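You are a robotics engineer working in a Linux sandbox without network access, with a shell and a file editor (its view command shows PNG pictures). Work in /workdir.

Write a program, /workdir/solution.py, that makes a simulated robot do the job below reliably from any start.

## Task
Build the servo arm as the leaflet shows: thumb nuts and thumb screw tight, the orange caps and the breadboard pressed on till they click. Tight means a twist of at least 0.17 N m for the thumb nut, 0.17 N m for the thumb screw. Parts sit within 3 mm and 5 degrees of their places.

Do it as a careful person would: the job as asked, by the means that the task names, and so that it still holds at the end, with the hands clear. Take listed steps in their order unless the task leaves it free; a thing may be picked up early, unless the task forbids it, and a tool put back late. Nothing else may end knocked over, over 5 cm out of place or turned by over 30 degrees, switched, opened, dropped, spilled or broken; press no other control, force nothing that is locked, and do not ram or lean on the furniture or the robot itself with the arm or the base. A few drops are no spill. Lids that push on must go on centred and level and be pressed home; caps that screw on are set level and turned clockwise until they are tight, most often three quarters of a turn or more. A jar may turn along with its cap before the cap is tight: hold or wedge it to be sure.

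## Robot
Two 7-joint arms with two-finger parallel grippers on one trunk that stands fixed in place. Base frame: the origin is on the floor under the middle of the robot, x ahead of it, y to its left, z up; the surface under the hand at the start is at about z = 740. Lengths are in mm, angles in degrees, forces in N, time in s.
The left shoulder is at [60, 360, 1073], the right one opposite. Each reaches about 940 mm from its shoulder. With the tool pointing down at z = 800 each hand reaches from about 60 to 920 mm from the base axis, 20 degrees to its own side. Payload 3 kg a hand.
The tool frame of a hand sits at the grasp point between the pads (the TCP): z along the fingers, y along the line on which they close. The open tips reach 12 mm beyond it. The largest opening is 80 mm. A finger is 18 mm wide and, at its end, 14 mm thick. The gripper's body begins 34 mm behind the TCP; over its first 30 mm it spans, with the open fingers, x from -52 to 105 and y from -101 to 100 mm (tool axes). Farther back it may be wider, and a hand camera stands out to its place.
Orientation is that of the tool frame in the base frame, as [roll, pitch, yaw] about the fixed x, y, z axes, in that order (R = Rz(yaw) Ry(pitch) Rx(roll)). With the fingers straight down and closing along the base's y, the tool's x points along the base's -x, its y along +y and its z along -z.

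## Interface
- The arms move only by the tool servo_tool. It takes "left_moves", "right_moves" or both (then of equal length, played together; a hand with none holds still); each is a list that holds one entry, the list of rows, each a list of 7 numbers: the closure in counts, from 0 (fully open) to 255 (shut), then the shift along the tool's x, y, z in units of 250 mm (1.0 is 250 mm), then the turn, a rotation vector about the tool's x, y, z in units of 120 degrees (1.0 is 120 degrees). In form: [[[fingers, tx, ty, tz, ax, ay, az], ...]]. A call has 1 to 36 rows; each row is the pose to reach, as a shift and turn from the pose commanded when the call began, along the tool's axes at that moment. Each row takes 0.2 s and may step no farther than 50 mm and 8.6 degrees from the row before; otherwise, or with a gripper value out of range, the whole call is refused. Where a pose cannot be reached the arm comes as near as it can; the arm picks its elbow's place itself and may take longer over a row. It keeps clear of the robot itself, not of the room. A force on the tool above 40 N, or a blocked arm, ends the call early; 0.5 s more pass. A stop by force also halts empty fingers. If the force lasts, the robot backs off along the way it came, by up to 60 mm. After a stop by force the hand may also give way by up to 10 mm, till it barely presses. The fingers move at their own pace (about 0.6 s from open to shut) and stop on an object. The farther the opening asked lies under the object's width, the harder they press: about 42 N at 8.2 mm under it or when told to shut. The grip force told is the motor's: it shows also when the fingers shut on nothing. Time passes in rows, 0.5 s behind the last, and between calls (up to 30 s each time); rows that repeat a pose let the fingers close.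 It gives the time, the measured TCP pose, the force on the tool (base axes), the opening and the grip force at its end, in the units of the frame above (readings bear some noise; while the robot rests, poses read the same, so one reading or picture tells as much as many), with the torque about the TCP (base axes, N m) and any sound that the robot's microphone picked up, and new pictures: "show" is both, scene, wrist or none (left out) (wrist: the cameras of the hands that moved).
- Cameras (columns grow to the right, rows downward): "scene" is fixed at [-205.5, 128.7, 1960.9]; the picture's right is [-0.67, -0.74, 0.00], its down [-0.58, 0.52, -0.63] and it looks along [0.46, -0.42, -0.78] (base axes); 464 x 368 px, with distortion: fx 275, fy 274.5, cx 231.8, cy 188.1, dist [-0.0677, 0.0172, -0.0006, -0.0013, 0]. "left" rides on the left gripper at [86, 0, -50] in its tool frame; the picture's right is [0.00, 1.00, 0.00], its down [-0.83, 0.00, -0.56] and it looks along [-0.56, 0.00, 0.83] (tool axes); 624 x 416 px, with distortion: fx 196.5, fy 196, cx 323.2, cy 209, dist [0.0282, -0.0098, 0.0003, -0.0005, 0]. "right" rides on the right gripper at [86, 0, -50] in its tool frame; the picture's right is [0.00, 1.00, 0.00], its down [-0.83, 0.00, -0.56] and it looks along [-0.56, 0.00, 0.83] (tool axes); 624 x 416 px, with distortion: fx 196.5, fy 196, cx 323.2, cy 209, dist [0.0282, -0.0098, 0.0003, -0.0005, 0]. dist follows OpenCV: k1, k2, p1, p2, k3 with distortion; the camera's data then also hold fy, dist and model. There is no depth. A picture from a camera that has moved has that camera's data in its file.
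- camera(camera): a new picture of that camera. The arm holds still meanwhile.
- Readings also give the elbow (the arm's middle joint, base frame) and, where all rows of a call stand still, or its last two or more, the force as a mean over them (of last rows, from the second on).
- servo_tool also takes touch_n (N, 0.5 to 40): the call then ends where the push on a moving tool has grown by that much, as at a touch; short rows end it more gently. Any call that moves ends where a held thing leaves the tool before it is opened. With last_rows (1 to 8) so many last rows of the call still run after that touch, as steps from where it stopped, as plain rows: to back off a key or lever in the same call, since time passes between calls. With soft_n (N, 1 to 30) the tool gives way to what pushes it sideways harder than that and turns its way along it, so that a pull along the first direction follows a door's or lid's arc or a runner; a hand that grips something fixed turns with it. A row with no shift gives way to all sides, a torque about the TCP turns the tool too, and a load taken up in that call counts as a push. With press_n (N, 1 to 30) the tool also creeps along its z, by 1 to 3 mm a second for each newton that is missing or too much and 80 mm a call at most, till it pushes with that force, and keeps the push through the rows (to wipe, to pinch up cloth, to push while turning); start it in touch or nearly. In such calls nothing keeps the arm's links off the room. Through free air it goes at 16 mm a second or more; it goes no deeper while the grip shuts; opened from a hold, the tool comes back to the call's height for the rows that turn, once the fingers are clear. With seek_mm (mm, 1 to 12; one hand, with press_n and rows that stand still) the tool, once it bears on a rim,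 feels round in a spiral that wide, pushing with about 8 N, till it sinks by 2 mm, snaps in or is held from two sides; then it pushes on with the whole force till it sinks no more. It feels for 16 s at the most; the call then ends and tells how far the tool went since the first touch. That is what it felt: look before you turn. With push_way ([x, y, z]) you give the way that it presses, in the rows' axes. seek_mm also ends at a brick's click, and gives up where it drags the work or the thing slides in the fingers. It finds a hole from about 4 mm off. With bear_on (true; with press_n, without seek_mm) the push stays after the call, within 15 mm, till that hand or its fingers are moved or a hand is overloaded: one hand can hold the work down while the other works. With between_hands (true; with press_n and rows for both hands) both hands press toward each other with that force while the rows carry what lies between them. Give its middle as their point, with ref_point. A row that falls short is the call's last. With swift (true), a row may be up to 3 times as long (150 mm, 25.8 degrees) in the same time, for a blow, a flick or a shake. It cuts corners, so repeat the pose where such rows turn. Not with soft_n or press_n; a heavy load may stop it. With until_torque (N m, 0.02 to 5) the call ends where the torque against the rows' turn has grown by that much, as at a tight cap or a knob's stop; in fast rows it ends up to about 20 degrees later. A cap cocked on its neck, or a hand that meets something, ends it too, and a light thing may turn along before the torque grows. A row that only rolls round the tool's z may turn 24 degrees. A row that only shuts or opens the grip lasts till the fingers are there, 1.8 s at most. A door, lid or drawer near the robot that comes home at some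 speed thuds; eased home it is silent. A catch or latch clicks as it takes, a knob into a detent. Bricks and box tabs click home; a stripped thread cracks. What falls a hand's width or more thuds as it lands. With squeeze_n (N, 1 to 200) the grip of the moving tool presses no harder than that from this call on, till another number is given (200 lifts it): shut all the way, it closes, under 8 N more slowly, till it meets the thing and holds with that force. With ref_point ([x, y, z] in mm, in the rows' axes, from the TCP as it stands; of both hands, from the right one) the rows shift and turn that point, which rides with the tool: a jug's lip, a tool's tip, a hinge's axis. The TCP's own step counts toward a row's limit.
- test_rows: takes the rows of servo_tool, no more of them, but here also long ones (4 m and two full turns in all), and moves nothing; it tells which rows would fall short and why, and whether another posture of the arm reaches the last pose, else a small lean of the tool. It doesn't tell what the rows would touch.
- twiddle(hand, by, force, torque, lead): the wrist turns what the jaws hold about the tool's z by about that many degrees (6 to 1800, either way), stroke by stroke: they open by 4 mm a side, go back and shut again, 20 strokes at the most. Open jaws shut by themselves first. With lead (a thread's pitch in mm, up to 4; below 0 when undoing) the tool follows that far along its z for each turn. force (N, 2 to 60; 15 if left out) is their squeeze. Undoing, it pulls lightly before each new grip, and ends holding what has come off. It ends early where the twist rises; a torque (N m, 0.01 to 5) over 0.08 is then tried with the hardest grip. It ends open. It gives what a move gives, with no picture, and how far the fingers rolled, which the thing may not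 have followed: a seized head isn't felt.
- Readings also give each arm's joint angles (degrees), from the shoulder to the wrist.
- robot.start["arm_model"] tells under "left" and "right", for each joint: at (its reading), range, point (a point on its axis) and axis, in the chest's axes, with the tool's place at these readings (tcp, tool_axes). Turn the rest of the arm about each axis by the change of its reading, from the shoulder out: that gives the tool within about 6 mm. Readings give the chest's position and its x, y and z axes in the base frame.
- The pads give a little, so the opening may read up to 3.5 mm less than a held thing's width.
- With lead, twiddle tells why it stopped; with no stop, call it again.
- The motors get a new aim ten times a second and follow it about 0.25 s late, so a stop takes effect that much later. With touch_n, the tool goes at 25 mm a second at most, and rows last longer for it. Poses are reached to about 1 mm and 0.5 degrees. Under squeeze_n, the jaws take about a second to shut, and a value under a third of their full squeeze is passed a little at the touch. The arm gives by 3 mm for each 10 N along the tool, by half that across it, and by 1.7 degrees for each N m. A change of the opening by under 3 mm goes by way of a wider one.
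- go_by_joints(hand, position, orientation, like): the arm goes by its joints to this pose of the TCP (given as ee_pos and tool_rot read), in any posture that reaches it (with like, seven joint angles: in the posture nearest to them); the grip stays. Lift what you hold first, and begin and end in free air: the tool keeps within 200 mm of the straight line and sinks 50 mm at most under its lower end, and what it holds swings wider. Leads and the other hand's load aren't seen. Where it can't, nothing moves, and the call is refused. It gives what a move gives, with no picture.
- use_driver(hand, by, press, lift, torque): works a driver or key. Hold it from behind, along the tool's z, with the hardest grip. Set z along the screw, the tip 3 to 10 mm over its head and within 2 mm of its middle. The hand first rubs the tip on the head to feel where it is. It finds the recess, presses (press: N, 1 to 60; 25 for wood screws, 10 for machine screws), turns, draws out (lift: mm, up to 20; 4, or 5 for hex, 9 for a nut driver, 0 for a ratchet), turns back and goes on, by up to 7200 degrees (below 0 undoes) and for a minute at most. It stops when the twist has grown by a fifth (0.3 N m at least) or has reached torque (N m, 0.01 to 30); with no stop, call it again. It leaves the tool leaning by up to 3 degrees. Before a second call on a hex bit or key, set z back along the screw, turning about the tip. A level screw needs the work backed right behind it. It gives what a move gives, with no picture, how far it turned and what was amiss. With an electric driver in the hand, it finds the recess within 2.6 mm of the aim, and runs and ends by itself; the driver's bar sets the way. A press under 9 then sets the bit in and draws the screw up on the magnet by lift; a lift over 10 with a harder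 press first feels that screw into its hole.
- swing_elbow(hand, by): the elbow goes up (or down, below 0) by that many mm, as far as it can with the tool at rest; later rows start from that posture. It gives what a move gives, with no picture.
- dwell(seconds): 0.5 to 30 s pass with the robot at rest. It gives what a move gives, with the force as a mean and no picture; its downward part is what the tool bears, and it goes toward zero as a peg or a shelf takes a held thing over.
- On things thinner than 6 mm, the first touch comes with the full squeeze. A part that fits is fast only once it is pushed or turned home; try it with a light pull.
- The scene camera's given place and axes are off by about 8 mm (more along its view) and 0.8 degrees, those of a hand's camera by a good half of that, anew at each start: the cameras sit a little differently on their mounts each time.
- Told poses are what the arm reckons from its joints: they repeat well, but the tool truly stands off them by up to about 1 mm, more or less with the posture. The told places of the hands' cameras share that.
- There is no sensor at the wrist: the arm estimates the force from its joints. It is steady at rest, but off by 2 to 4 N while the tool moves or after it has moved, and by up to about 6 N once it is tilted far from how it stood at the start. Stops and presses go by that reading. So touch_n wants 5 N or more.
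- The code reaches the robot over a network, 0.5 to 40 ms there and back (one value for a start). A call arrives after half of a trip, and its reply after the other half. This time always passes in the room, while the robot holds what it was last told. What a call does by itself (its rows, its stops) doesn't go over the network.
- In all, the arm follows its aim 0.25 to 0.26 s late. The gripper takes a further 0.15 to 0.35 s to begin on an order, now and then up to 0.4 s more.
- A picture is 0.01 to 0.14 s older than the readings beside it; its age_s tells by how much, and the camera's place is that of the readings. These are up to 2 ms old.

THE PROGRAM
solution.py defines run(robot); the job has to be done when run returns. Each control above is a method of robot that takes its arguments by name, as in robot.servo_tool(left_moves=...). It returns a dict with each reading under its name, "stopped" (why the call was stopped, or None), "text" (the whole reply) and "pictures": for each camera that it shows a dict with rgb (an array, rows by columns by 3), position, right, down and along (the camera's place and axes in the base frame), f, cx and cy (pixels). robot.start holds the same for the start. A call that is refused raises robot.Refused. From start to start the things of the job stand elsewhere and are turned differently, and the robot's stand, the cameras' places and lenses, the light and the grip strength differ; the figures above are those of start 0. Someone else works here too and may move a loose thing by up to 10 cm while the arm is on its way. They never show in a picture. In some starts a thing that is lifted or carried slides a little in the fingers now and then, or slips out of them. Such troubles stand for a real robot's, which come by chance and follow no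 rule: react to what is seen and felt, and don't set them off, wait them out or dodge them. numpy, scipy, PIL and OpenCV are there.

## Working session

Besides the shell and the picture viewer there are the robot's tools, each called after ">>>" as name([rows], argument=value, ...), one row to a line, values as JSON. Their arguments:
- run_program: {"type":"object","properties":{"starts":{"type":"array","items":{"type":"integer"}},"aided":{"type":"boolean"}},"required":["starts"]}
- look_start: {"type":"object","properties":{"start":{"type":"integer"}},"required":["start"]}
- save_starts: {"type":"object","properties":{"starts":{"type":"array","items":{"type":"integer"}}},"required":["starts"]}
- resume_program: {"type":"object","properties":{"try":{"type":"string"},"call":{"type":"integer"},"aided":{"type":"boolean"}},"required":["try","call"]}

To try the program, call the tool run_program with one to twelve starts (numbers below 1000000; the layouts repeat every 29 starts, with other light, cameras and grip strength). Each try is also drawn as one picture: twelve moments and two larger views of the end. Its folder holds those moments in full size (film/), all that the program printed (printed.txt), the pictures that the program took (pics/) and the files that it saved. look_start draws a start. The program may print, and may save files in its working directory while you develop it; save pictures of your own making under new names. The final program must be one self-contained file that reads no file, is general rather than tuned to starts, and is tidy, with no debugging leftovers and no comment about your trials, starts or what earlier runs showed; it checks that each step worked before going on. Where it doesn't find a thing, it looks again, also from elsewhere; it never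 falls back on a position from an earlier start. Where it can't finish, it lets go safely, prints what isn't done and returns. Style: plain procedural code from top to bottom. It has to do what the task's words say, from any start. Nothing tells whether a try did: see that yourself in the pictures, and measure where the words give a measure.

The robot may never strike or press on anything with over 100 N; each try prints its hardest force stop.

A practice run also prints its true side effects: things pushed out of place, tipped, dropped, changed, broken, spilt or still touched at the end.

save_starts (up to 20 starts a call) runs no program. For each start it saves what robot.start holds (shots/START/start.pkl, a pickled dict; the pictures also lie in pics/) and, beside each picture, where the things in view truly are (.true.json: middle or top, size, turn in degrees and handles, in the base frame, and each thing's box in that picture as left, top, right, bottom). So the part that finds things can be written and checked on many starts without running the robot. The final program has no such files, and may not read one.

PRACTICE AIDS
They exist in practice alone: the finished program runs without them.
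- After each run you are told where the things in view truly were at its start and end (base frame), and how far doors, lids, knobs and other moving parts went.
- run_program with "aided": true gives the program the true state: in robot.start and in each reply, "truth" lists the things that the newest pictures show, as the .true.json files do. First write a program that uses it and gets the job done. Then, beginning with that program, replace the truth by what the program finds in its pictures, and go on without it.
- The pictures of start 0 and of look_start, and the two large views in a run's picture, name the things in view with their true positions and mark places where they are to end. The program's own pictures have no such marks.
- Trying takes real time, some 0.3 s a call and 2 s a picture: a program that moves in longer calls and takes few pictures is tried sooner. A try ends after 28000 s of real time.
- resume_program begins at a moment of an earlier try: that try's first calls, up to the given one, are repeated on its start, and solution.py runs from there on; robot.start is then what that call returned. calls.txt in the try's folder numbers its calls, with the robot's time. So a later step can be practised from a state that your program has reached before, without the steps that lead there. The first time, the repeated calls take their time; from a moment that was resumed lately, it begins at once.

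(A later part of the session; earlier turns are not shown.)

>>> run_program(starts=[103,106,109,1,2,3,4,5], aided=true)

```text
start 103: the program ran to its end; ended at 1161 s after 692 calls; force stops 0; side effects: none; picture: runs/033_start103/film.png
truly, at the start (base frame, mm): fibreboard arm base middle [790.0, -25.0, 778.0], turned -90.0 degrees; counterweight middle [762.0, 201.0, 759.0], turned -90.0 degrees; spacer sleeve middle [620.0, 197.0, 761.0], turned -90.0 degrees; counterweight middle [848.0, 205.0, 759.0], turned -90.0 degrees; spacer sleeve middle [688.0, 250.0, 761.0], turned -90.0 degrees; black servo mount middle [690.0, 60.0, 759.0], turned -90.0 degrees; pan servo middle [689.0, 175.0, 771.0], turned -98.0 degrees; silver servo clamp middle [690.0, -80.0, 761.0], turned -90.0 degrees; glide post middle [765.0, 267.0, 775.0], turned -90.0 degrees; servo horn middle [620.0, -183.0, 757.0], turned -70.0 degrees; arm boom middle [620.0, -44.0, 772.0], turned -90.0 degrees; claw servo middle [687.0, -185.0, 764.0], turned -80.0 degrees; left claw finger middle [828.0, -270.0, 756.0], turned -90.0 degrees; right claw finger middle [767.0, -270.0, 756.0], turned -90.0 degrees; claw cover middle [695.0, -303.0, 759.0], turned -90.0 degrees; thumb nut middle [618.0, 90.0, 756.0], turned -90.0 degrees
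truly, at the end (base frame, mm): fibreboard arm base middle [770.0, -19.0, 778.0], turned -92.0 degrees; counterweight middle [773.0, 106.0, 768.0], turned -90.0 degrees; spacer sleeve middle [772.0, 42.0, 770.0], turned -107.0 degrees; counterweight middle [773.0, 106.0, 788.0], turned -105.0 degrees; spacer sleeve middle [770.0, -41.0, 770.0], turned -106.0 degrees; black servo mount middle [770.0, 2.0, 784.0], turned -92.0 degrees; pan servo middle [770.0, 2.0, 783.0], turned -91.0 degrees; silver servo clamp middle [770.0, 2.0, 791.0], turned -92.0 degrees; glide post middle [767.0, -131.0, 784.0], turned -125.0 degrees; servo horn middle [770.0, -8.0, 807.0], turned -92.0 degrees; arm boom middle [769.0, -78.0, 826.0], turned -91.0 degrees; claw servo middle [763.0, -108.0, 815.0], turned -91.0 degrees; left claw finger middle [780.0, -166.0, 830.0], turned -91.0 degrees; right claw finger middle [755.0, -165.0, 830.0], turned -92.0 degrees; claw cover middle [768.0, -130.0, 831.0], turned -91.0 degrees; thumb nut middle [772.0, 43.0, 801.0], turned 5.0 degrees
The glide post has slipped out of the fingers.

start 106: the program ran to its end; ended at 1249 s after 750 calls; force stops 0; side effects: none; picture: runs/033_start106/film.png
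truly, at the start (base frame, mm): fibreboard arm base middle [790.0, -25.0, 778.0], turned -90.0 degrees; counterweight middle [762.0, 201.0, 759.0], turned -90.0 degrees; spacer sleeve middle [620.0, 197.0, 761.0], turned -90.0 degrees; counterweight middle [848.0, 205.0, 759.0], turned -90.0 degrees; spacer sleeve middle [688.0, 250.0, 761.0], turned -90.0 degrees; black servo mount middle [690.0, 60.0, 759.0], turned -90.0 degrees; pan servo middle [689.0, 175.0, 771.0], turned -98.0 degrees; silver servo clamp middle [690.0, -80.0, 761.0], turned -90.0 degrees; glide post middle [765.0, 267.0, 775.0], turned -90.0 degrees; servo horn middle [620.0, -183.0, 757.0], turned -70.0 degrees; arm boom middle [620.0, -44.0, 772.0], turned -90.0 degrees; claw servo middle [687.0, -185.0, 764.0], turned -80.0 degrees; left claw finger middle [828.0, -270.0, 756.0], turned -90.0 degrees; right claw finger middle [767.0, -270.0, 756.0], turned -90.0 degrees; claw cover middle [695.0, -303.0, 759.0], turned -90.0 degrees; thumb nut middle [618.0, 90.0, 756.0], turned -90.0 degrees
truly, at the end (base frame, mm): fibreboard arm base middle [771.0, -20.0, 778.0], turned -91.0 degrees; counterweight middle [773.0, 106.0, 768.0], turned -91.0 degrees; spacer sleeve middle [772.0, 42.0, 770.0], turned -117.0 degrees; counterweight middle [773.0, 105.0, 788.0], turned 69.0 degrees; spacer sleeve middle [769.0, -42.0, 770.0], turned -106.0 degrees; black servo mount middle [771.0, 1.0, 784.0], turned -92.0 degrees; pan servo middle [771.0, 1.0, 783.0], turned -93.0 degrees; silver servo clamp middle [771.0, 1.0, 791.0], turned -92.0 degrees; glide post middle [768.0, -132.0, 784.0], turned -122.0 degrees; servo horn middle [771.0, -9.0, 807.0], turned -92.0 degrees; arm boom middle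 [769.0, -78.0, 826.0], turned -91.0 degrees; claw servo middle [762.0, -109.0, 815.0], turned -91.0 degrees; left claw finger middle [780.0, -165.0, 830.0], turned -92.0 degrees; right claw finger middle [755.0, -165.0, 830.0], turned -90.0 degrees; claw cover middle [768.0, -131.0, 831.0], turned -90.0 degrees; thumb nut middle [772.0, 42.0, 801.0], turned 2.0 degrees
The counterweight has slipped out of the fingers.
The cover has slipped out of the fingers.

start 109: the program ran to its end; ended at 1292 s after 797 calls; force stops 0; side effects: none; picture: runs/033_start109/film.png
truly, at the start (base frame, mm): fibreboard arm base middle [790.0, -25.0, 778.0], turned -90.0 degrees; counterweight middle [762.0, 201.0, 759.0], turned -90.0 degrees; spacer sleeve middle [620.0, 197.0, 761.0], turned -90.0 degrees; counterweight middle [848.0, 205.0, 759.0], turned -90.0 degrees; spacer sleeve middle [688.0, 250.0, 761.0], turned -90.0 degrees; black servo mount middle [690.0, 60.0, 759.0], turned -90.0 degrees; pan servo middle [689.0, 175.0, 771.0], turned -98.0 degrees; silver servo clamp middle [690.0, -80.0, 761.0], turned -90.0 degrees; glide post middle [765.0, 267.0, 775.0], turned -90.0 degrees; servo horn middle [620.0, -183.0, 757.0], turned -70.0 degrees; arm boom middle [620.0, -44.0, 772.0], turned -90.0 degrees; claw servo middle [687.0, -185.0, 764.0], turned -80.0 degrees; left claw finger middle [828.0, -270.0, 756.0], turned -90.0 degrees; right claw finger middle [767.0, -270.0, 756.0], turned -90.0 degrees; claw cover middle [695.0, -303.0, 759.0], turned -90.0 degrees; thumb nut middle [618.0, 90.0, 756.0], turned -90.0 degrees
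truly, at the end (base frame, mm): fibreboard arm base middle [768.0, -20.0, 778.0], turned -91.0 degrees; counterweight middle [770.0, 105.0, 768.0], turned -90.0 degrees; spacer sleeve middle [769.0, 42.0, 770.0], turned -107.0 degrees; counterweight middle [769.0, 105.0, 788.0], turned -105.0 degrees; spacer sleeve middle [768.0, -42.0, 770.0], turned -107.0 degrees; black servo mount middle [769.0, 0.0, 784.0], turned -91.0 degrees; pan servo middle [769.0, 0.0, 783.0], turned -92.0 degrees; silver servo clamp middle [769.0, 0.0, 791.0], turned -91.0 degrees; glide post middle [767.0, -132.0, 784.0], turned -87.0 degrees; servo horn middle [768.0, -10.0, 807.0], turned -93.0 degrees; arm boom middle [768.0, -79.0, 826.0], turned -91.0 degrees; claw servo middle [761.0, -110.0, 815.0], turned -91.0 degrees; left claw finger middle [778.0, -166.0, 830.0], turned -92.0 degrees; right claw finger middle [754.0, -165.0, 830.0], turned -90.0 degrees; claw cover middle [766.0, -131.0, 831.0], turned -92.0 degrees; thumb nut middle [769.0, 42.0, 801.0], turned 7.0 degrees
The clamp has slipped out of the fingers.
The cap has slipped out of the fingers.

start 1: the program ran to its end; ended at 1048 s after 474 calls; force stops 0; side effects: none; picture: runs/033_start1/film.png
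truly, at the start (base frame, mm): fibreboard arm base middle [791.0, -29.0, 778.0], turned -90.0 degrees; counterweight middle [762.0, 197.0, 759.0], turned -90.0 degrees; spacer sleeve middle [620.0, 193.0, 761.0], turned -90.0 degrees; counterweight middle [848.0, 201.0, 759.0], turned -90.0 degrees; spacer sleeve middle [688.0, 246.0, 761.0], turned -90.0 degrees; black servo mount middle [691.0, 56.0, 759.0], turned -90.0 degrees; pan servo middle [690.0, 171.0, 771.0], turned -98.0 degrees; silver servo clamp middle [691.0, -84.0, 761.0], turned -90.0 degrees; glide post middle [765.0, 263.0, 775.0], turned -90.0 degrees; servo horn middle [621.0, -187.0, 757.0], turned -70.0 degrees; arm boom middle [621.0, -48.0, 772.0], turned -90.0 degrees; claw servo middle [688.0, -189.0, 764.0], turned -80.0 degrees; left claw finger middle [829.0, -274.0, 756.0], turned -90.0 degrees; right claw finger middle [768.0, -274.0, 756.0], turned -90.0 degrees; claw cover middle [696.0, -307.0, 759.0], turned -90.0 degrees; thumb nut middle [619.0, 86.0, 756.0], turned -90.0 degrees
truly, at the end (base frame, mm): fibreboard arm base middle [770.0, -20.0, 778.0], turned -90.0 degrees; counterweight middle [770.0, 105.0, 768.0], turned -90.0 degrees; spacer sleeve middle [685.0, 136.0, 757.0], turned -178.0 degrees; counterweight middle [771.0, 106.0, 788.0], turned -105.0 degrees; spacer sleeve middle [771.0, 42.0, 770.0], turned -105.0 degrees; black servo mount middle [691.0, 56.0, 759.0], turned -90.0 degrees; pan servo middle [690.0, 171.0, 771.0], turned -98.0 degrees; silver servo clamp middle [691.0, -84.0, 761.0], turned -90.0 degrees; glide post middle [765.0, 263.0, 775.0], turned -90.0 degrees; servo horn middle [621.0, -187.0, 757.0], turned -70.0 degrees; arm boom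 middle [621.0, -48.0, 772.0], turned -90.0 degrees; claw servo middle [688.0, -189.0, 764.0], turned -80.0 degrees; left claw finger middle [829.0, -274.0, 756.0], turned -90.0 degrees; right claw finger middle [768.0, -274.0, 756.0], turned -90.0 degrees; claw cover middle [696.0, -307.0, 759.0], turned -90.0 degrees; thumb nut middle [619.0, 86.0, 756.0], turned -90.0 degrees
The sleeve has slipped out of the fingers.
The sleeve was not to be had where it lay.
The sleeve was not to be had where it lay.
The sleeve was not to be had where it lay.
The sleeve was not to be had where it lay.
Traceback (most recent call last):
  File "/workdir/dev/hs.py", line 101, in steps
    K[0]=k; C.carry_out(STEPS[k]); ckpt(STEPS[k]['kind'],k=k+1); rel()
            ~~~~~~~~~~~^^^^^^^^^^
  File "/workdir/dev/core.py", line 1409, in carry_out
    if try_step(step):
       ~~~~~~~~^^^^^^
  File "/workdir/dev/core.py", line 1384, in try_step
    search_mat(kind)
    ~~~~~~~~~~^^^^^^
  File "/workdir/dev/hs.py", line 89, in search_mat
    try: _search(kind)
         ~~~~~~~^^^^^^
  File "/workdir/dev/core.py", line 869, in search_mat
    raise Trouble('cannot find the ' + kind)
core.Trouble: cannot find the sleeve

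start 2: the program ran to its end; ended at 1148 s after 674 calls; force stops 0; side effects: none; picture: runs/033_start2/film.png
truly, at the start (base frame, mm): fibreboard arm base middle [791.0, -28.0, 778.0], turned -90.0 degrees; counterweight middle [764.0, 198.0, 759.0], turned -90.0 degrees; spacer sleeve middle [622.0, 195.0, 761.0], turned -90.0 degrees; counterweight middle [850.0, 202.0, 759.0], turned -90.0 degrees; spacer sleeve middle [690.0, 248.0, 761.0], turned -90.0 degrees; black servo mount middle [691.0, 58.0, 759.0], turned -90.0 degrees; pan servo middle [691.0, 173.0, 771.0], turned -98.0 degrees; silver servo clamp middle [690.0, -82.0, 761.0], turned -90.0 degrees; glide post middle [767.0, 264.0, 775.0], turned -90.0 degrees; servo horn middle [620.0, -185.0, 757.0], turned -70.0 degrees; arm boom middle [620.0, -46.0, 772.0], turned -90.0 degrees; claw servo middle [687.0, -187.0, 764.0], turned -80.0 degrees; left claw finger middle [828.0, -272.0, 756.0], turned -90.0 degrees; right claw finger middle [767.0, -272.0, 756.0], turned -90.0 degrees; claw cover middle [694.0, -305.0, 759.0], turned -90.0 degrees; thumb nut middle [619.0, 88.0, 756.0], turned -90.0 degrees
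truly, at the end (base frame, mm): fibreboard arm base middle [769.0, -22.0, 778.0], turned -91.0 degrees; counterweight middle [771.0, 104.0, 768.0], turned -91.0 degrees; spacer sleeve middle [771.0, 40.0, 770.0], turned -110.0 degrees; counterweight middle [772.0, 103.0, 788.0], turned -106.0 degrees; spacer sleeve middle [769.0, -44.0, 770.0], turned -107.0 degrees; black servo mount middle [770.0, -2.0, 784.0], turned -91.0 degrees; pan servo middle [770.0, -2.0, 783.0], turned -91.0 degrees; silver servo clamp middle [770.0, -2.0, 791.0], turned -91.0 degrees; glide post middle [767.0, -134.0, 784.0], turned -121.0 degrees; servo horn middle [770.0, -12.0, 807.0], turned -91.0 degrees; arm boom middle [769.0, -81.0, 826.0], turned -91.0 degrees; claw servo middle [636.0, -174.0, 764.0], turned -91.0 degrees; left claw finger middle [828.0, -272.0, 756.0], turned -90.0 degrees; right claw finger middle [767.0, -272.0, 756.0], turned -90.0 degrees; claw cover middle [694.0, -305.0, 759.0], turned -90.0 degrees; thumb nut middle [770.0, 40.0, 801.0], turned 0.0 degrees
The glide post has slipped out of the fingers.
The mount has slipped out of the fingers.
The thumb nut has slipped out of the fingers.
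The thumb screw has slipped out of the fingers.
The thumb screw was not to be had where it lay.
Traceback (most recent call last):
  File "/workdir/dev/hs.py", line 101, in steps
    K[0]=k; C.carry_out(STEPS[k]); ckpt(STEPS[k]['kind'],k=k+1); rel()
            ~~~~~~~~~~~^^^^^^^^^^
  File "/workdir/dev/core.py", line 1409, in carry_out
    if try_step(step):
       ~~~~~~~~^^^^^^
  File "/workdir/dev/core.py", line 1380, in try_step
    raise Trouble('cannot get at the ' + kind)
core.Trouble: cannot get at the thumb screw

start 3: the program ran to its end; ended at 1471 s after 888 calls; force stops 0; side effects: none; picture: runs/033_start3/film.png
truly, at the start (base frame, mm): fibreboard arm base middle [794.0, -11.0, 778.0], turned -90.0 degrees; counterweight middle [767.0, 215.0, 759.0], turned -90.0 degrees; spacer sleeve middle [625.0, 212.0, 761.0], turned -90.0 degrees; counterweight middle [853.0, 219.0, 759.0], turned -90.0 degrees; spacer sleeve middle [693.0, 265.0, 761.0], turned -90.0 degrees; black servo mount middle [694.0, 75.0, 759.0], turned -90.0 degrees; pan servo middle [694.0, 190.0, 771.0], turned -98.0 degrees; silver servo clamp middle [694.0, -65.0, 761.0], turned -90.0 degrees; glide post middle [770.0, 281.0, 775.0], turned -90.0 degrees; servo horn middle [623.0, -168.0, 757.0], turned -70.0 degrees; arm boom middle [624.0, -29.0, 772.0], turned -90.0 degrees; claw servo middle [690.0, -170.0, 764.0], turned -80.0 degrees; left claw finger middle [831.0, -255.0, 756.0], turned -90.0 degrees; right claw finger middle [770.0, -255.0, 756.0], turned -90.0 degrees; claw cover middle [698.0, -288.0, 759.0], turned -90.0 degrees; thumb nut middle [622.0, 105.0, 756.0], turned -90.0 degrees
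truly, at the end (base frame, mm): fibreboard arm base middle [773.0, -20.0, 778.0], turned -92.0 degrees; counterweight middle [776.0, 105.0, 768.0], turned -105.0 degrees; spacer sleeve middle [775.0, 42.0, 770.0], turned -108.0 degrees; counterweight middle [776.0, 105.0, 788.0], turned -105.0 degrees; spacer sleeve middle [773.0, -42.0, 770.0], turned -106.0 degrees; black servo mount middle [773.0, 0.0, 784.0], turned -92.0 degrees; pan servo middle [773.0, 0.0, 783.0], turned -91.0 degrees; silver servo clamp middle [774.0, 0.0, 791.0], turned -92.0 degrees; glide post middle [770.0, -132.0, 784.0], turned -107.0 degrees; servo horn middle [773.0, -9.0, 807.0], turned -91.0 degrees; arm boom middle [772.0, -79.0, 826.0], turned -91.0 degrees; claw servo middle [765.0, -109.0, 815.0], turned -91.0 degrees; left claw finger middle [782.0, -166.0, 830.0], turned -92.0 degrees; right claw finger middle [758.0, -166.0, 830.0], turned -90.0 degrees; claw cover middle [770.0, -132.0, 831.0], turned -91.0 degrees; thumb nut middle [775.0, 42.0, 801.0], turned -1.0 degrees
The mount has slipped out of the fingers.
The clamp has slipped out of the fingers.
The claw servo has slipped out of the fingers.
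The cover has slipped out of the fingers.

start 4: the program ran to its end; ended at 1566 s after 978 calls; force stops 0; side effects: none; picture: runs/033_start4/film.png
truly, at the start (base frame, mm): fibreboard arm base middle [788.0, -19.0, 778.0], turned -90.0 degrees; counterweight middle [759.0, 207.0, 759.0], turned -90.0 degrees; spacer sleeve middle [617.0, 203.0, 761.0], turned -90.0 degrees; counterweight middle [845.0, 212.0, 759.0], turned -90.0 degrees; spacer sleeve middle [685.0, 256.0, 761.0], turned -90.0 degrees; black servo mount middle [688.0, 66.0, 759.0], turned -90.0 degrees; pan servo middle [687.0, 181.0, 771.0], turned -98.0 degrees; silver servo clamp middle [688.0, -74.0, 761.0], turned -90.0 degrees; glide post middle [762.0, 273.0, 775.0], turned -90.0 degrees; servo horn middle [619.0, -177.0, 757.0], turned -70.0 degrees; arm boom middle [618.0, -38.0, 772.0], turned -90.0 degrees; claw servo middle [686.0, -179.0, 764.0], turned -80.0 degrees; left claw finger middle [827.0, -263.0, 756.0], turned -90.0 degrees; right claw finger middle [766.0, -263.0, 756.0], turned -90.0 degrees; claw cover middle [694.0, -297.0, 759.0], turned -90.0 degrees; thumb nut middle [616.0, 96.0, 756.0], turned -90.0 degrees
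truly, at the end (base frame, mm): fibreboard arm base middle [767.0, -21.0, 778.0], turned -91.0 degrees; counterweight middle [768.0, 104.0, 788.0], turned -74.0 degrees; spacer sleeve middle [768.0, 41.0, 770.0], turned -107.0 degrees; counterweight middle [768.0, 104.0, 768.0], turned -136.0 degrees; spacer sleeve middle [767.0, -43.0, 770.0], turned -106.0 degrees; black servo mount middle [767.0, 0.0, 784.0], turned -91.0 degrees; pan servo middle [767.0, 0.0, 783.0], turned -91.0 degrees; silver servo clamp middle [768.0, 0.0, 791.0], turned -91.0 degrees; glide post middle [765.0, -133.0, 784.0], turned -106.0 degrees; servo horn middle [768.0, -10.0, 807.0], turned -92.0 degrees; arm boom middle [766.0, -79.0, 826.0], turned -92.0 degrees; claw servo middle [760.0, -109.0, 815.0], turned -92.0 degrees; left claw finger middle [776.0, -166.0, 830.0], turned -92.0 degrees; right claw finger middle [752.0, -166.0, 830.0], turned -90.0 degrees; claw cover middle [765.0, -132.0, 831.0], turned -91.0 degrees; thumb nut middle [768.0, 41.0, 801.0], turned -2.0 degrees
The counterweight has slipped out of the fingers.
The thumb nut was not to be had where it lay.
The boom has slipped out of the fingers.
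The left claw finger has slipped out of the fingers.
The breadboard has slipped out of the fingers.

start 5: the program ran to its end; ended at 1418 s after 849 calls; force stops 0; side effects: none; picture: runs/033_start5/film.png
truly, at the start (base frame, mm): fibreboard arm base middle [790.0, -25.0, 778.0], turned -90.0 degrees; counterweight middle [762.0, 201.0, 759.0], turned -90.0 degrees; spacer sleeve middle [620.0, 197.0, 761.0], turned -90.0 degrees; counterweight middle [848.0, 205.0, 759.0], turned -90.0 degrees; spacer sleeve middle [688.0, 250.0, 761.0], turned -90.0 degrees; black servo mount middle [690.0, 60.0, 759.0], turned -90.0 degrees; pan servo middle [689.0, 175.0, 771.0], turned -98.0 degrees; silver servo clamp middle [690.0, -80.0, 761.0], turned -90.0 degrees; glide post middle [765.0, 267.0, 775.0], turned -90.0 degrees; servo horn middle [620.0, -183.0, 757.0], turned -70.0 degrees; arm boom middle [620.0, -44.0, 772.0], turned -90.0 degrees; claw servo middle [687.0, -185.0, 764.0], turned -80.0 degrees; left claw finger middle [828.0, -270.0, 756.0], turned -90.0 degrees; right claw finger middle [767.0, -270.0, 756.0], turned -90.0 degrees; claw cover middle [695.0, -303.0, 759.0], turned -90.0 degrees; thumb nut middle [618.0, 90.0, 756.0], turned -90.0 degrees
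truly, at the end (base frame, mm): fibreboard arm base middle [768.0, -21.0, 778.0], turned -90.0 degrees; counterweight middle [768.0, 105.0, 768.0], turned -90.0 degrees; spacer sleeve middle [768.0, 41.0, 770.0], turned -106.0 degrees; counterweight middle [768.0, 105.0, 788.0], turned -105.0 degrees; spacer sleeve middle [768.0, -42.0, 770.0], turned -86.0 degrees; black servo mount middle [768.0, 0.0, 784.0], turned -90.0 degrees; pan servo middle [768.0, 0.0, 783.0], turned -91.0 degrees; silver servo clamp middle [768.0, 0.0, 791.0], turned -90.0 degrees; glide post middle [767.0, -133.0, 784.0], turned -121.0 degrees; servo horn middle [768.0, -10.0, 807.0], turned -92.0 degrees; arm boom middle [768.0, -79.0, 826.0], turned -90.0 degrees; claw servo middle [761.0, -109.0, 815.0], turned -90.0 degrees; left claw finger middle [780.0, -166.0, 830.0], turned -91.0 degrees; right claw finger middle [756.0, -166.0, 830.0], turned -90.0 degrees; claw cover middle [768.0, -132.0, 831.0], turned -91.0 degrees; thumb nut middle [768.0, 41.0, 801.0], turned 6.0 degrees
The sleeve has slipped out of the fingers.
The thumb nut has slipped out of the fingers.
The horn has slipped out of the fingers.
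The cap has slipped out of the fingers.
```

```bash
cd /workdir/runs; grep -n -A400 INJECT 033_start1/log.txt | grep -v photograp | cut -c1-260 | grep -v " park \| travel " | head -70
```

```text
96:  INJECT sleeve [695.2 117.5 854.5]
97-  101 move      l n3 [696.6 115.4 854.2] y-68 e[-0.4 -0.5 0.4] 0.1 F[1.8 1.0 -1.0] Tz0.05 w23.9/0.1 t166 1.0s 
98-  DROPPED sleeve 102 hand at [696.2 114.9 854.6] rows 5 to [696.2 114.9 854.6] t 168.4
99-  SEARCH sleeve 102 missing ['sleeve']
100-=== presearch call 102 t 168 real 419
101-  103 move      l n9 [670.0 250.0 879.3] y0 e[0.0 0.4 0.3] 0.4 F[2.5 0.3 -0.7] Tz0.00 w80.0/0.0 t171 1.9s 
102-  105 move      l n4 [790.0 230.0 879.3] y-0 e[-0.2 0.6 -0.0] 0.5 F[1.1 0.3 -0.5] Tz0.02 w80.0/0.1 t173 1.5s 
103-  107 move      l n12 [760.0 110.0 879.3] y-90 e[0.3 0.2 -0.1] 0.3 F[2.3 0.7 -0.2] Tz-0.01 w80.0/0.0 t177 3.4s 
104-  109 move      l n4 [660.0 180.0 879.3] y-90 e[0.2 -1.2 -0.1] 0.3 F[1.1 -0.4 -1.7] Tz0.25 w80.0/0.1 t179 1.5s 
105-  111 move      l n12 [660.0 40.0 879.3] y-0 e[0.6 0.1 1.0] 0.4 F[1.4 0.6 -0.1] Tz0.06 w80.0/0.0 t184 2.4s 
106-  113 move      l n4 [740.0 -10.0 879.3] y-30 e[-0.2 -0.1 0.7] 0.3 F[2.3 1.0 -0.5] Tz0.09 w80.0/0.1 t186 1.0s 
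107-  115 move      l n4 [740.2 -9.5 939.3] y-30 e[-0.5 0.1 0.2] 0.0 F[2.9 0.8 -2.5] Tz-0.02 w80.0/0.1 t188 1.1s 
108-  116 move      l n11 [560.0 430.0 939.3] y0 e[-1.2 -0.1 0.2] 0.4 F[0.2 -0.9 -0.4] Tz0.00 w80.0/0.0 t191 2.4s 
109-  117 move      r n6 [670.0 -250.0 879.3] y0 e[0.1 -0.1 -0.1] 0.2 F[0.2 -1.0 -1.0] Tz-0.10 w80.0/0.0 t192 1.4s 
110-  119 move      r n4 [790.0 -230.0 879.3] y0 e[-0.1 -1.0 0.8] 0.5 F[0.0 -0.7 0.7] Tz-0.12 w80.0/0.2 t194 1.1s 
111-  121 move      r n12 [760.0 -110.0 879.3] y90 e[0.3 0.4 0.9] 0.2 F[0.3 -0.7 -0.4] Tz-0.41 w80.0/0.1 t198 2.5s 
112-  123 move      r n4 [660.0 -180.0 879.3] y90 e[0.0 -1.5 -0.4] 0.3 F[0.1 0.0 -1.2] Tz-0.23 w80.0/0.1 t200 1.3s 
113-  125 move      r n12 [660.0 -40.0 879.3] y0 e[-0.2 -0.5 0.3] 0.2 F[0.5 -0.8 -1.1] Tz-0.34 w80.0/0.0 t204 2.5s 
114-  127 move      r n4 [740.0 10.0 879.3] y30 e[-0.4 -0.1 -0.0] 0.2 F[-0.5 -0.5 -0.1] Tz-0.14 w80.0/0.1 t206 1.0s 
115-  FOUND [] missing ['sleeve']
116-  TRUTH ard arm base [770.0, -20.0, 778.0] y-90 t0 | ounterweight [771.0, 106.0, 788.0] y-105 t0 | pacer sleeve [688.0, 246.0, 761.0] y-90 t0 |  servo mount [691.0, 56.0, 759.0] y-90 t0 | pan servo [690.0, 171.0, 771.0] y-98 t0 |  servo clamp [691.0, -84.0
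117-  129 move      r n4 [739.6 9.2 939.3] y30 e[0.5 0.4 -0.3] 0.0 F[-0.9 -0.8 -2.2] Tz-0.28 w80.0/0.2 t238 16.4s 
118-  130 move      r n11 [560.0 -430.0 939.3] y0 e[1.1 -1.3 0.8] 0.1 F[0.6 -1.7 0.2] Tz-0.16 w80.0/0.1 t241 2.5s 
119-  131 move      l n6 [688.5 245.7 900.2] y-30 e[0.0 1.5 0.0] 0.3 F[1.2 1.1 -1.2] Tz-0.16 w80.0/0.1 t243 2.2s 
120-  132 move      l n4 [688.5 245.7 821.3] y-30 e[0.1 0.1 0.4] 0.1 F[2.9 0.4 -0.9] Tz0.14 w80.0/0.1 t245 1.4s 
121-  LOOK 133 dz0.10 mat749.4 SUB sleeve 0.87 d[-0.4 -0.0 -0.0]; T-sleev[0.1 -0.3 0.5]0 2.5s
122-  134 move      l n5 [688.1 245.7 799.4] y-30 e[0.0 -0.8 -0.7] 0.3 F[2.6 0.6 -1.4] Tz0.23 w23.9/0.1 t248 1.8s 
123-  135 move      l n5 [688.1 245.7 774.4] y-30 e[0.2 -0.1 -0.0] 0.3 F[3.1 1.2 1.7] Tz0.22 w23.9/0.1 t249 2.0s {'touch_n': 10}
124-  136 move      l n2 [688.1 245.7 771.4] y-30 e[-0.4 0.2 0.5] 0.4 F[2.2 0.7 -0.5] Tz0.10 w23.9/0.1 t250 1.2s 
125-  137 pick      l n1 [687.9 245.8 771.6] y-30 e[-0.3 0.0 0.2] 0.4 F[2.9 1.0 -0.5] Tz0.10 w23.9/0.0 t251 0.6s 
126-  138 pick      l n1 [687.9 245.7 771.5] y-30 e[0.7 0.1 -0.2] 0.4 F[1.7 -0.5 -0.2] Tz0.04 w23.9/0.0 t252 0.9s 
127-  139 pick      l n1 [688.2 245.7 771.4] y-30 e[0.3 -0.1 -0.2] 0.2 F[1.3 -0.5 0.1] Tz0.04 w23.9/0.1 t252 0.7s 
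128-  140 pick      l n1 [688.2 245.7 771.4] y-30 e[0.1 0.0 -0.3] 0.5 F[1.9 0.2 -1.1] Tz-0.01 w23.9/0.2 t253 0.6s 
129-  141 pick      l n4 [688.3 245.7 771.1] y-30 e[0.0 0.0 -0.1] 0.0 F[2.1 0.7 -1.2] Tz-0.04 w15.2/34.3 t255 1.9s 
130-  142 move      l n5 [688.3 245.7 854.1] y-30 e[-0.7 0.5 1.1] 0.0 F[1.8 0.2 -1.2] Tz0.04 w15.2/34.1 t256 2.0s 
131-  143 move      l n8 [770.2 42.1 854.1] y-45 e[0.2 -0.2 -0.4] 0.2 F[1.9 0.4 -0.8] Tz0.10 w15.2/33.9 t258 2.9s 
132-  LOOK 144 dz-0.16 mat749.3 SUB base 0.80 d[-0.1 0.2 -0.2]; count:80; count:76; HELD sleeve 0.86 d[0.2 0.0 0.3] r[0.0 0.1 0.0]; T-base[0.3 0.4 0.4]-0; T-sleev[-0.5 -0.0 1.4]0 3.4s
133-  145 move      l n3 [770.6 42.3 831.6] y-46 e[0.2 0.5 -0.3] 0.5 F[2.2 0.0 -0.2] Tz0.11 w15.2/34.1 t261 2.0s 
134-  LOOK 146 dz-0.17 mat749.1 SUB base 0.75 d[-0.3 0.0 -0.0]; count:82; count:77; HELD sleeve 0.81 d[0.0 0.0 0.1] r[-0.0 0.1 0.0]; T-base[0.3 0.7 0.2]-0; T-sleev[-0.3 0.6 0.4]0 2.2s
135-  147 move      l n2 [770.6 42.7 825.4] y-46 e[0.1 -0.7 0.4] 0.3 F[2.1 -0.9 -0.4] Tz0.14 w15.2/33.6 t263 1.6s 
136-  148 insert    l n1 [770.6 42.5 825.5] y-46 e[0.1 0.3 -0.4] 0.3 F[1.2 -0.1 -0.8] Tz0.09 w15.2/34.0 t264 0.8s 
137-  149 move      l n4 [770.7 42.8 820.4] y-45 e[-0.1 0.0 0.2] 0.0 F[2.6 1.1 -1.7] Tz0.15 w15.2/33.9 t266 1.7s 
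138-  150 move      l n10 [770.6 42.8 778.8] y-45 e[-0.4 -0.3 1.2] 0.0 F[0.3 -0.8 3.9] Tz0.06 w15.2/34.1 t268 4.1s {'touch_n': 8}
139-  151 let_go    l n3 [770.2 42.5 780.0] y-45 e[0.2 0.1 -2.2] 0.0 F[2.4 0.2 0.3] Tz-0.02 w24.2/0.1 t270 1.4s 
140-  152 move      l n6 [770.2 42.8 817.8] y-45 e[0.0 0.6 0.8] 0.0 F[2.0 0.7 -1.2] Tz-0.21 w24.2/0.1 t271 1.2s 
141-  LOOK 153 dz0.21 mat749.3 SUB base 0.80 d[0.3 0.1 0.1]; count:86; count:70; SUB sleeve 0.87 d[0.2 0.0 0.1]; T-base[0.4 0.4 0.4]-0; T-sleev[-0.4 0.5 0.4]0 2.1s
142-=== sleeve call 153 t 272 real 678
143-  REL base [770.4 -19.6 749.4] -90.2 counte [-125.3 -0.0 29.0 0.0]; counte [-124.8 0.4 9.0 0.0]; sleeve [-62.0 0.0 9.0 -0.0]
144-  SEARCH sleeve 153 missing ['sleeve']
145-=== presearch call 153 t 272 real 678
146-  154 move      l n6 [670.0 250.0 879.3] y0 e[0.3 -1.6 -1.3] 0.2 F[1.9 -0.1 -1.7] Tz0.14 w80.0/0.1 t275 2.6s 
147-  156 move      l n4 [790.0 230.0 879.3] y0 e[0.2 -0.4 0.2] 0.2 F[2.2 0.6 -1.2] Tz-0.03 w80.0/0.1 t278 1.0s 
148-  158 move      l n12 [760.0 110.0 879.3] y-90 e[1.1 0.5 0.3] 0.1 F[2.3 0.2 -1.2] Tz-0.11 w80.0/0.0 t282 2.1s 
149-  160 move      l n4 [660.0 180.0 879.3] y-90 e[-0.8 -0.5 -0.2] 0.3 F[2.8 0.6 -1.2] Tz0.08 w80.0/0.1 t284 1.2s 
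150-  162 move      l n12 [660.0 40.0 879.3] y0 e[0.1 -0.2 -0.2] 0.4 F[1.3 1.4 0.1] Tz-0.07 w80.0/0.1 t287 2.7s 
151-  164 move      l n4 [740.0 -10.0 879.3] y-30 e[0.8 -0.3 1.0] 0.4 F[1.4 -0.2 -0.4] Tz-0.03 w80.0/0.1 t289 2.0s 
152-  166 move      l n3 [740.4 -10.2 939.3] y-30 e[0.1 0.5 0.6] 0.0 F[2.9 0.2 -1.4] Tz-0.06 w80.0/0.1 t291 1.6s 
153-  167 move      l n11 [560.0 430.0 939.3] y0 e[-1.0 -0.5 -0.3] 0.1 F[1.6 0.5 -0.5] Tz0.05 w80.0/0.1 t294 2.8s 
154-  168 move      r n6 [670.0 -250.0 879.3] y0 e[-0.5 0.0 0.3] 0.1 F[-0.8 -1.5 -0.9] Tz-0.19 w80.0/0.0 t296 1.3s 
155-  170 move      r n4 [790.0 -230.0 879.3] y0 e[0.4 -0.4 0.2] 0.1 F[0.1 0.3 -0.8] Tz-0.27 w80.0/0.0 t298 2.2s 
156-  172 move      r n12 [760.0 -110.0 879.3] y90 e[0.9 -0.1 -0.9] 0.4 F[-0.9 -1.1 -0.2] Tz-0.08 w80.0/0.0 t302 2.7s 
157-  174 move      r n4 [660.0 -180.0 879.3] y90 e[-0.4 -0.3 -0.7] 0.1 F[0.3 -0.7 -0.7] Tz-0.24 w80.0/0.0 t304 1.3s 
158-  176 move      r n12 [660.0 -40.0 879.3] y0 e[1.4 -0.2 0.4] 0.2 F[-0.7 -1.2 -1.3] Tz-0.10 w80.0/0.2 t307 2.7s 
159-  178 move      r n4 [740.0 10.0 879.3] y30 e[-0.2 0.0 0.8] 0.3 F[0.0 -0.9 0.7] Tz-0.23 w80.0/0.0 t309 1.6s 
160-  180 move      r n3 [739.8 9.9 939.3] y30 e[0.0 -0.3 0.1] 0.5 F[0.3 -0.1 -1.4] Tz-0.18 w80.0/0.0 t341 32.9s 
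161-  181 move      r n11 [560.0 -430.0 939.3] y-0 e[-1.6 0.2 0.3] 0.3 F[-1.3 -0.3 -1.4] Tz-0.13 w80.0/0.1 t344 4.7s 
162-  182 move      l n6 [670.0 250.0 904.3] y25 e[-0.2 0.6 0.2] 0.5 F[2.5 1.7 -0.5] Tz-0.05 w80.0/0.1 t346 2.2s 
163-  184 move      l n4 [790.0 230.0 904.3] y25 e[0.0 -0.5 -0.2] 0.3 F[2.5 1.1 -1.0] Tz-0.06 w80.0/0.0 t348 2.2s 
164-  186 move      l n12 [760.0 110.0 904.3] y-65 e[0.1 -0.1 -0.6] 0.2 F[2.1 1.0 -0.8] Tz0.02 w80.0/0.2 t352 5.4s 
165-  188 move      l n4 [660.0 180.0 904.3] y-65 e[0.9 0.7 0.2] 0.1 F[1.1 0.9 -1.6] Tz0.12 w80.0/0.1 t354 2.3s 
```

```bash
cd /workdir/runs; grep -n -A400 "INJECT thumb screw" 033_start2/log.txt | grep -v photograp | cut -c1-330 | grep -v " park \| travel " | head -40; cat ../dev/crops.py | head -30; cat ../dev/refind.py
```

```text
583:  INJECT thumb screw [695.4 -128.6 891.1]
584-    ! 582 servo_tool heard: thud
585-  582 move      r n3 [694.3 -125.9 890.9] y126 e[-0.4 -0.8 -0.0] 0.5 F[2.1 0.6 1.0] Tz-0.04 w32.8/0.0 t951 1.6s 
586-  DROPPED thumb screw 583 hand at [693.9 -126.7 890.9] rows 5 to [693.9 -126.7 890.9] t 952.7
587-  SEARCH thumb screw 583 missing ['thumb screw']
588-=== presearch call 583 t 953 real 2222
589-  584 move      r n3 [693.9 -126.7 939.1] y126 e[-0.1 0.8 -0.6] 0.1 F[0.5 0.4 1.3] Tz-0.09 w0.0/28.6 t954 1.4s 
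590-  585 move      r n16 [560.0 -430.0 939.1] y0 e[-0.1 -0.1 1.1] 0.3 F[-0.6 0.0 1.0] Tz0.03 w0.0/28.6 t958 4.1s 
591-  586 move      l n6 [670.0 250.0 879.1] y0 e[0.3 0.3 0.1] 0.3 F[0.3 2.2 0.0] Tz0.05 w80.0/0.1 t959 2.0s 
592-  588 move      l n4 [790.0 230.0 879.1] y0 e[0.4 0.0 0.7] 0.2 F[0.6 2.0 -0.3] Tz-0.05 w80.0/0.0 t961 1.7s 
593-  590 move      l n12 [760.0 110.0 879.1] y-90 e[-0.8 0.1 -1.3] 0.5 F[0.6 2.3 0.8] Tz0.06 w80.0/0.0 t965 3.4s 
594-  592 move      l n4 [660.0 180.0 879.1] y-90 e[-0.2 0.6 -0.0] 0.1 F[0.3 2.7 -1.3] Tz0.08 w80.0/0.0 t967 1.7s 
595-  594 move      l n12 [660.0 40.0 879.1] y0 e[0.9 0.0 -0.4] 0.2 F[0.5 3.2 -0.3] Tz-0.19 w80.0/0.1 t971 3.3s 
596-  596 move      l n4 [740.0 -10.0 879.1] y-30 e[0.1 -0.3 0.7] 0.4 F[-0.1 1.3 -0.7] Tz-0.05 w80.0/0.2 t973 1.6s 
597-  598 move      l n3 [740.2 -10.2 939.1] y-30 e[-0.7 0.6 0.4] 0.0 F[0.4 2.3 -0.4] Tz-0.09 w80.0/0.1 t975 1.3s 
598-  599 move      l n11 [560.0 430.0 939.1] y0 e[0.0 -1.7 -0.6] 0.3 F[0.1 -0.2 -0.2] Tz-0.09 w80.0/0.1 t978 4.0s 
599-  600 move      r n6 [670.0 -250.0 879.1] y0 e[0.1 -1.4 1.2] 0.2 F[1.3 1.9 1.2] Tz-0.04 w79.6/0.0 t981 2.7s 
600-  602 move      r n4 [790.0 -230.0 879.1] y-0 e[0.0 0.5 1.0] 0.5 F[0.9 -1.1 2.3] Tz-0.05 w79.6/0.1 t983 1.7s 
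601-  604 move      r n12 [760.0 -110.0 879.1] y90 e[1.2 -0.1 0.2] 0.4 F[0.9 -0.9 -0.2] Tz-0.02 w79.6/0.1 t987 3.3s 
602-  606 move      r n4 [660.0 -180.0 879.1] y90 e[-0.9 -0.3 0.1] 0.2 F[1.2 0.4 2.0] Tz0.10 w79.6/0.2 t989 1.6s 
603-  608 move      r n12 [660.0 -40.0 879.1] y0 e[0.1 0.0 -0.0] 0.3 F[0.0 0.0 1.7] Tz-0.10 w79.6/0.1 t993 3.2s 
604-  610 move      r n4 [740.0 10.0 879.1] y30 e[-0.2 0.9 -0.6] 0.3 F[0.6 1.1 0.7] Tz0.04 w79.6/0.1 t995 1.7s 
605-  FOUND [('thumb screw', '[678.5 -22.4 752.9]', -89, [])] missing []
606-  TRUTH ard arm base [769.0, -22.0, 778.0] y-91 t0 | ounterweight [772.0, 103.0, 788.0] y-106 t0 | pacer sleeve [769.0, -44.0, 770.0] y-107 t0 |  servo mount [770.0, -2.0, 784.0] y-91 t0 | pan servo [770.0, -2.0, 783.0] y-91 t0 |  servo clamp [770.0, -2.0, 791.0] y-91 t0 | glide post [767.0, -134.0, 784.0] y-121 t0 | servo h
607-  612 move      r n1 [739.9 10.2 877.3] y30 e[-0.2 0.2 0.4] 0.2 F[0.0 0.5 1.3] Tz0.06 w79.6/0.0 t1026 28.0s 
608-  613 move      r n9 [676.1 -51.1 877.3] y97 e[-0.4 -0.4 0.5] 0.3 F[1.1 0.7 3.3] Tz0.05 w79.6/0.2 t1029 2.8s 
609-  614 move      r n2 [676.1 -51.1 877.3] y97 e[0.1 0.7 0.5] 0.2 F[2.0 0.6 0.9] Tz0.05 w79.6/0.1 t1030 1.1s 
610-  615 move      r n3 [676.1 -51.1 824.6] y97 e[0.1 -0.1 -1.2] 0.4 F[-0.4 -0.4 3.7] Tz-0.01 w79.6/0.1 t1031 1.2s 
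611-  LOOK 616 dz-0.09 mat749.0 base:76; boom:67; clamp:77; pan s:54; sleev:63; glide:92; mount:82; SUB thumb screw 0.31 d[0.1 0.1 -0.0] 2.5s
612-  SEARCH thumb screw 616 missing ['thumb screw']
613-=== presearch call 616 t 1032 real 2429
614-  617 move      r n6 [676.2 -51.4 939.0] y97 e[-0.1 0.0 0.3] 0.1 F[0.9 -0.9 1.2] Tz-0.01 w79.6/0.1 t1034 2.6s 
615-  618 move      r n2 [676.2 -51.4 939.0] y97 e[0.1 0.3 0.2] 0.0 F[0.6 1.0 1.9] Tz0.00 w79.6/0.1 t1035 1.2s 
616-  619 move      r n14 [560.0 -430.0 939.0] y0 e[-1.0 -0.1 -0.5] 0.3 F[1.3 0.3 2.2] Tz-0.01 w79.6/0.1 t1038 3.9s 
617-  620 move      r n1 [560.0 -430.0 939.0] y-0 e[0.5 0.0 -0.2] 0.3 F[1.1 -0.1 1.6] Tz-0.03 w79.6/0.1 t1039 0.7s 
618-  621 move      l n6 [670.0 250.0 879.0] y-0 e[-0.3 2.2 0.6] 0.1 F[1.0 1.7 -0.5] Tz0.08 w80.0/0.2 t1042 2.4s 
619-  623 move      l n4 [790.0 230.0 879.0] y0 e[-0.3 0.4 0.5] 0.2 F[-1.2 0.8 -0.6] Tz0.02 w80.0/0.0 t1044 1.8s 
620-  625 move      l n12 [760.0 110.0 879.0] y-90 e[0.0 -0.3 0.5] 0.2 F[-0.4 2.9 0.0] Tz0.00 w80.0/0.0 t1048 3.1s 
621-  627 move      l n4 [660.0 180.0 879.0] y-90 e[-0.4 0.1 -0.1] 0.2 F[-0.9 2.1 -2.1] Tz0.11 w80.0/0.1 t1050 1.2s 
622-  629 move      l n12 [660.0 40.0 879.0] y-0 e[-0.1 -0.9 -0.3] 0.1 F[0.8 1.7 -0.7] Tz-0.08 w80.0/0.1 t1054 3.5s 
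"""crops.py RUN x y z [RUN x y z ...] : the best crops of a place among a run's last 12 pictures"""
import sys,glob,json; sys.path.insert(0,'/workdir/dev')
from dv import *
A=sys.argv[1:]; rows=[]; R=float(__import__('os').environ.get('R',45))
for i in range(0,len(A),4):
    run=A[i]; p=np.array(list(map(float,A[i+1:i+4]))); out=[]
    for f in sorted(glob.glob(f'/workdir/runs/{run}/pics/*t.json'))[-12:]:
        j=json.load(open(f)); im=cv2.imread(f[:-4]+'png')[...,::-1]; C.mounts['x']=np.eye(4)
        pic=dict(lens=[j['f'],j['fy'],j['cx'],j['cy'],*j['dist']],hand='x',place=told_camera(j)); eye=pic['place'][:3,3]
        px=project(pic,p[None])[0]
        if not(15<px.real<609 and 15<px.imag<401): continue
        z=(p-eye)/norm(p-eye); r=np.cross(z,[0,0,1]); r/=norm(r); d=np.cross(z,r); u,v=np.meshgrid(*[np.linspace(-R,R,300)]*2)
        out.append((norm(p-eye),sample(im,project(pic,p+u[...,None]*r+v[...,None]*d),cv2.INTER_CUBIC)))
    out.sort(key=lambda o:o[0]); rows.append(np.hstack([o[1] for o in out[:4]]))
save('m.png',np.vstack(rows))
"""refind.py RUN CALL : repeat a search offline from the run's pictures"""
import sys,time,glob,json,os; sys.path.insert(0,'/workdir/dev')
from dv import *
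from messfind import desc
def load(run,call):
    tag,_,p,b,m,mo,cl,extra=pickle.load(open(f'/workdir/dev/ckpt/{run}_{call}.pkl','rb'))
    C.parts[:]=p; C.built.clear(); C.built.update(b); C.mat.update(m); C.mounts.update(mo[0]); C.reading=dict(left_gripper_width=80,right_gripper_width=80); told={}
    for f in glob.glob(f'/workdir/runs/{run}/ov/*.pkl'):
        _,pic,_,h,_,place=pickle.load(open(f,'rb')); told[h]=inv(place)@told_camera(pic)
        if len(told)==2: break
    P=[]
    for f in sorted(glob.glob(f'/workdir/runs/{run}/pics/*t.json')):
        n,h=os.path.basename(f)[:-5].split('_'); j=json.load(open(f))
        if int(n)>0:
            j['rgb']=cv2.imread(f[:-4]+'png')[...,::-1]; P.append((int(n),h,j,told_camera(j)@inv(told[h])))
    C.first_pictures[:]=[prepare(j,h,pl) for _,h,j,pl in P[:12]]
    k=next(i for i in range(len(P)) if [q[1][0] for q in P[i:i+12]]==['l']*6+['r']*6 and abs(P[i][3][0,3]-670)<4 and P[i][0]>=call+int(os.environ.get('OFF',0)))
    return [prepare(j,h,pl) for _,h,j,pl in P[k:k+12]]
if __name__=='__main__':
    run,call=sys.argv[1],int(sys.argv[2]); P=load(run,call); it=iter([P]); C.photograph_mat=lambda *a:next(it)
    for k in sys.argv[3:]: [forget(p) for p in loose(k)]
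    old=[id(p) for p in C.parts]; keep=list(C.parts); t=time.time(); miss=missing_kinds()
    try: C.search_mat(miss[0])
    except StopIteration: pass
    print(run,call,miss,[p['kind']+desc(p['kind'],check_place(p['kind'],p['pose'],P,all_but(p),True)[0],p['pose']) for p in C.parts if id(p) not in old],missing_kinds(),f'{time.time()-t:.0f}s')
```

```bash
cd /workdir/runs; grep -n "FOUND\|SEARCH\|LOOK" 033_start1/log.txt | sed -n '12,60p' | cut -c1-230; echo; grep -n "FOUND\|SEARCH" 033_start2/log.txt | cut -c1-230; cd ..; R=60 python3 dev/crops.py 033_start1 685 136 757 033_start2 678 -35 760
```

```text
99:  SEARCH sleeve 102 missing ['sleeve']
115:  FOUND [] missing ['sleeve']
121:  LOOK 133 dz0.10 mat749.4 SUB sleeve 0.87 d[-0.4 -0.0 -0.0]; T-sleev[0.1 -0.3 0.5]0 2.5s
132:  LOOK 144 dz-0.16 mat749.3 SUB base 0.80 d[-0.1 0.2 -0.2]; count:80; count:76; HELD sleeve 0.86 d[0.2 0.0 0.3] r[0.0 0.1 0.0]; T-base[0.3 0.4 0.4]-0; T-sleev[-0.5 -0.0 1.4]0 3.4s
134:  LOOK 146 dz-0.17 mat749.1 SUB base 0.75 d[-0.3 0.0 -0.0]; count:82; count:77; HELD sleeve 0.81 d[0.0 0.0 0.1] r[-0.0 0.1 0.0]; T-base[0.3 0.7 0.2]-0; T-sleev[-0.3 0.6 0.4]0 2.2s
141:  LOOK 153 dz0.21 mat749.3 SUB base 0.80 d[0.3 0.1 0.1]; count:86; count:70; SUB sleeve 0.87 d[0.2 0.0 0.1]; T-base[0.4 0.4 0.4]-0; T-sleev[-0.4 0.5 0.4]0 2.1s
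144:  SEARCH sleeve 153 missing ['sleeve']
176:  FOUND [('sleeve', '[530.5 -67.5 793.9]', 0, ['T-sleev[-154.5 -203.5 48.9]0 tilt90'])] missing []
179:  LOOK 209 dz-0.70 mat748.6 SUB sleeve 0.25 d[-0.4 0.1 0.0]; T-sleev[-154.9 -203.4 48.2]0 tilt90 4.0s
180:  SEARCH sleeve 209 missing ['sleeve']
214:  FOUND [('sleeve', '[798.0 136.2 753.7]', 18, ['T-sleev[37.6 95.3 -10.8]0'])] missing []
223:  LOOK 273 dz0.76 mat749.4 base:81; count:85; count:79; sleev:79; SUB sleeve 0.30 d[-0.6 0.5 0.0]; T-sleev[37.6 95.7 -10.0]0 3.2s
224:  SEARCH sleeve 273 missing ['sleeve']
257:  FOUND [('sleeve', '[529.1 -71.9 786.8]', 0, ['T-sleev[-155.9 -207.9 41.9]0 tilt90'])] missing []
261:  LOOK 331 dz-0.73 mat748.6 SUB sleeve 0.16 d[-0.2 0.2 0.0]; T-sleev[-156.2 -207.7 41.1]0 tilt90 3.4s
262:  SEARCH sleeve 331 missing ['sleeve']
296:  FOUND [('sleeve', '[530.5 -69.3 787.4]', 0, ['T-sleev[-154.5 -205.3 42.5]0 tilt90'])] missing []
300:  LOOK 390 dz-0.30 mat748.4 SUB sleeve 0.22 d[-0.1 0.2 0.0]; T-sleev[-154.6 -205.1 42.2]0 tilt90 2.2s
301:  SEARCH sleeve 390 missing ['sleeve']
351:  FOUND [] missing ['sleeve']

137:  SEARCH glide post 136 missing ['glide post']
153:  FOUND [('glide post', '[710.8 230.7 749.6]', 0, ['T-glide[0.8 1.7 1.1]0'])] missing []
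212:  SEARCH mount 216 missing ['mount']
228:  FOUND [('mount', '[732.9 31.1 757.6]', 89, ['T-mount[0.9 1.1 0.1]0'])] missing []
332:  SEARCH thumb nut 336 missing ['thumb nut']
348:  FOUND [('thumb nut', '[698.1 65.0 749.7]', 0, ['T-thumb[1.1 1.0 0.7]0'])] missing []
587:  SEARCH thumb screw 583 missing ['thumb screw']
605:  FOUND [('thumb screw', '[678.5 -22.4 752.9]', -89, [])] missing []
612:  SEARCH thumb screw 616 missing ['thumb screw']
648:  FOUND [('thumb screw', '[684.7 -80.5 779.3]', 85, [])] missing []
```

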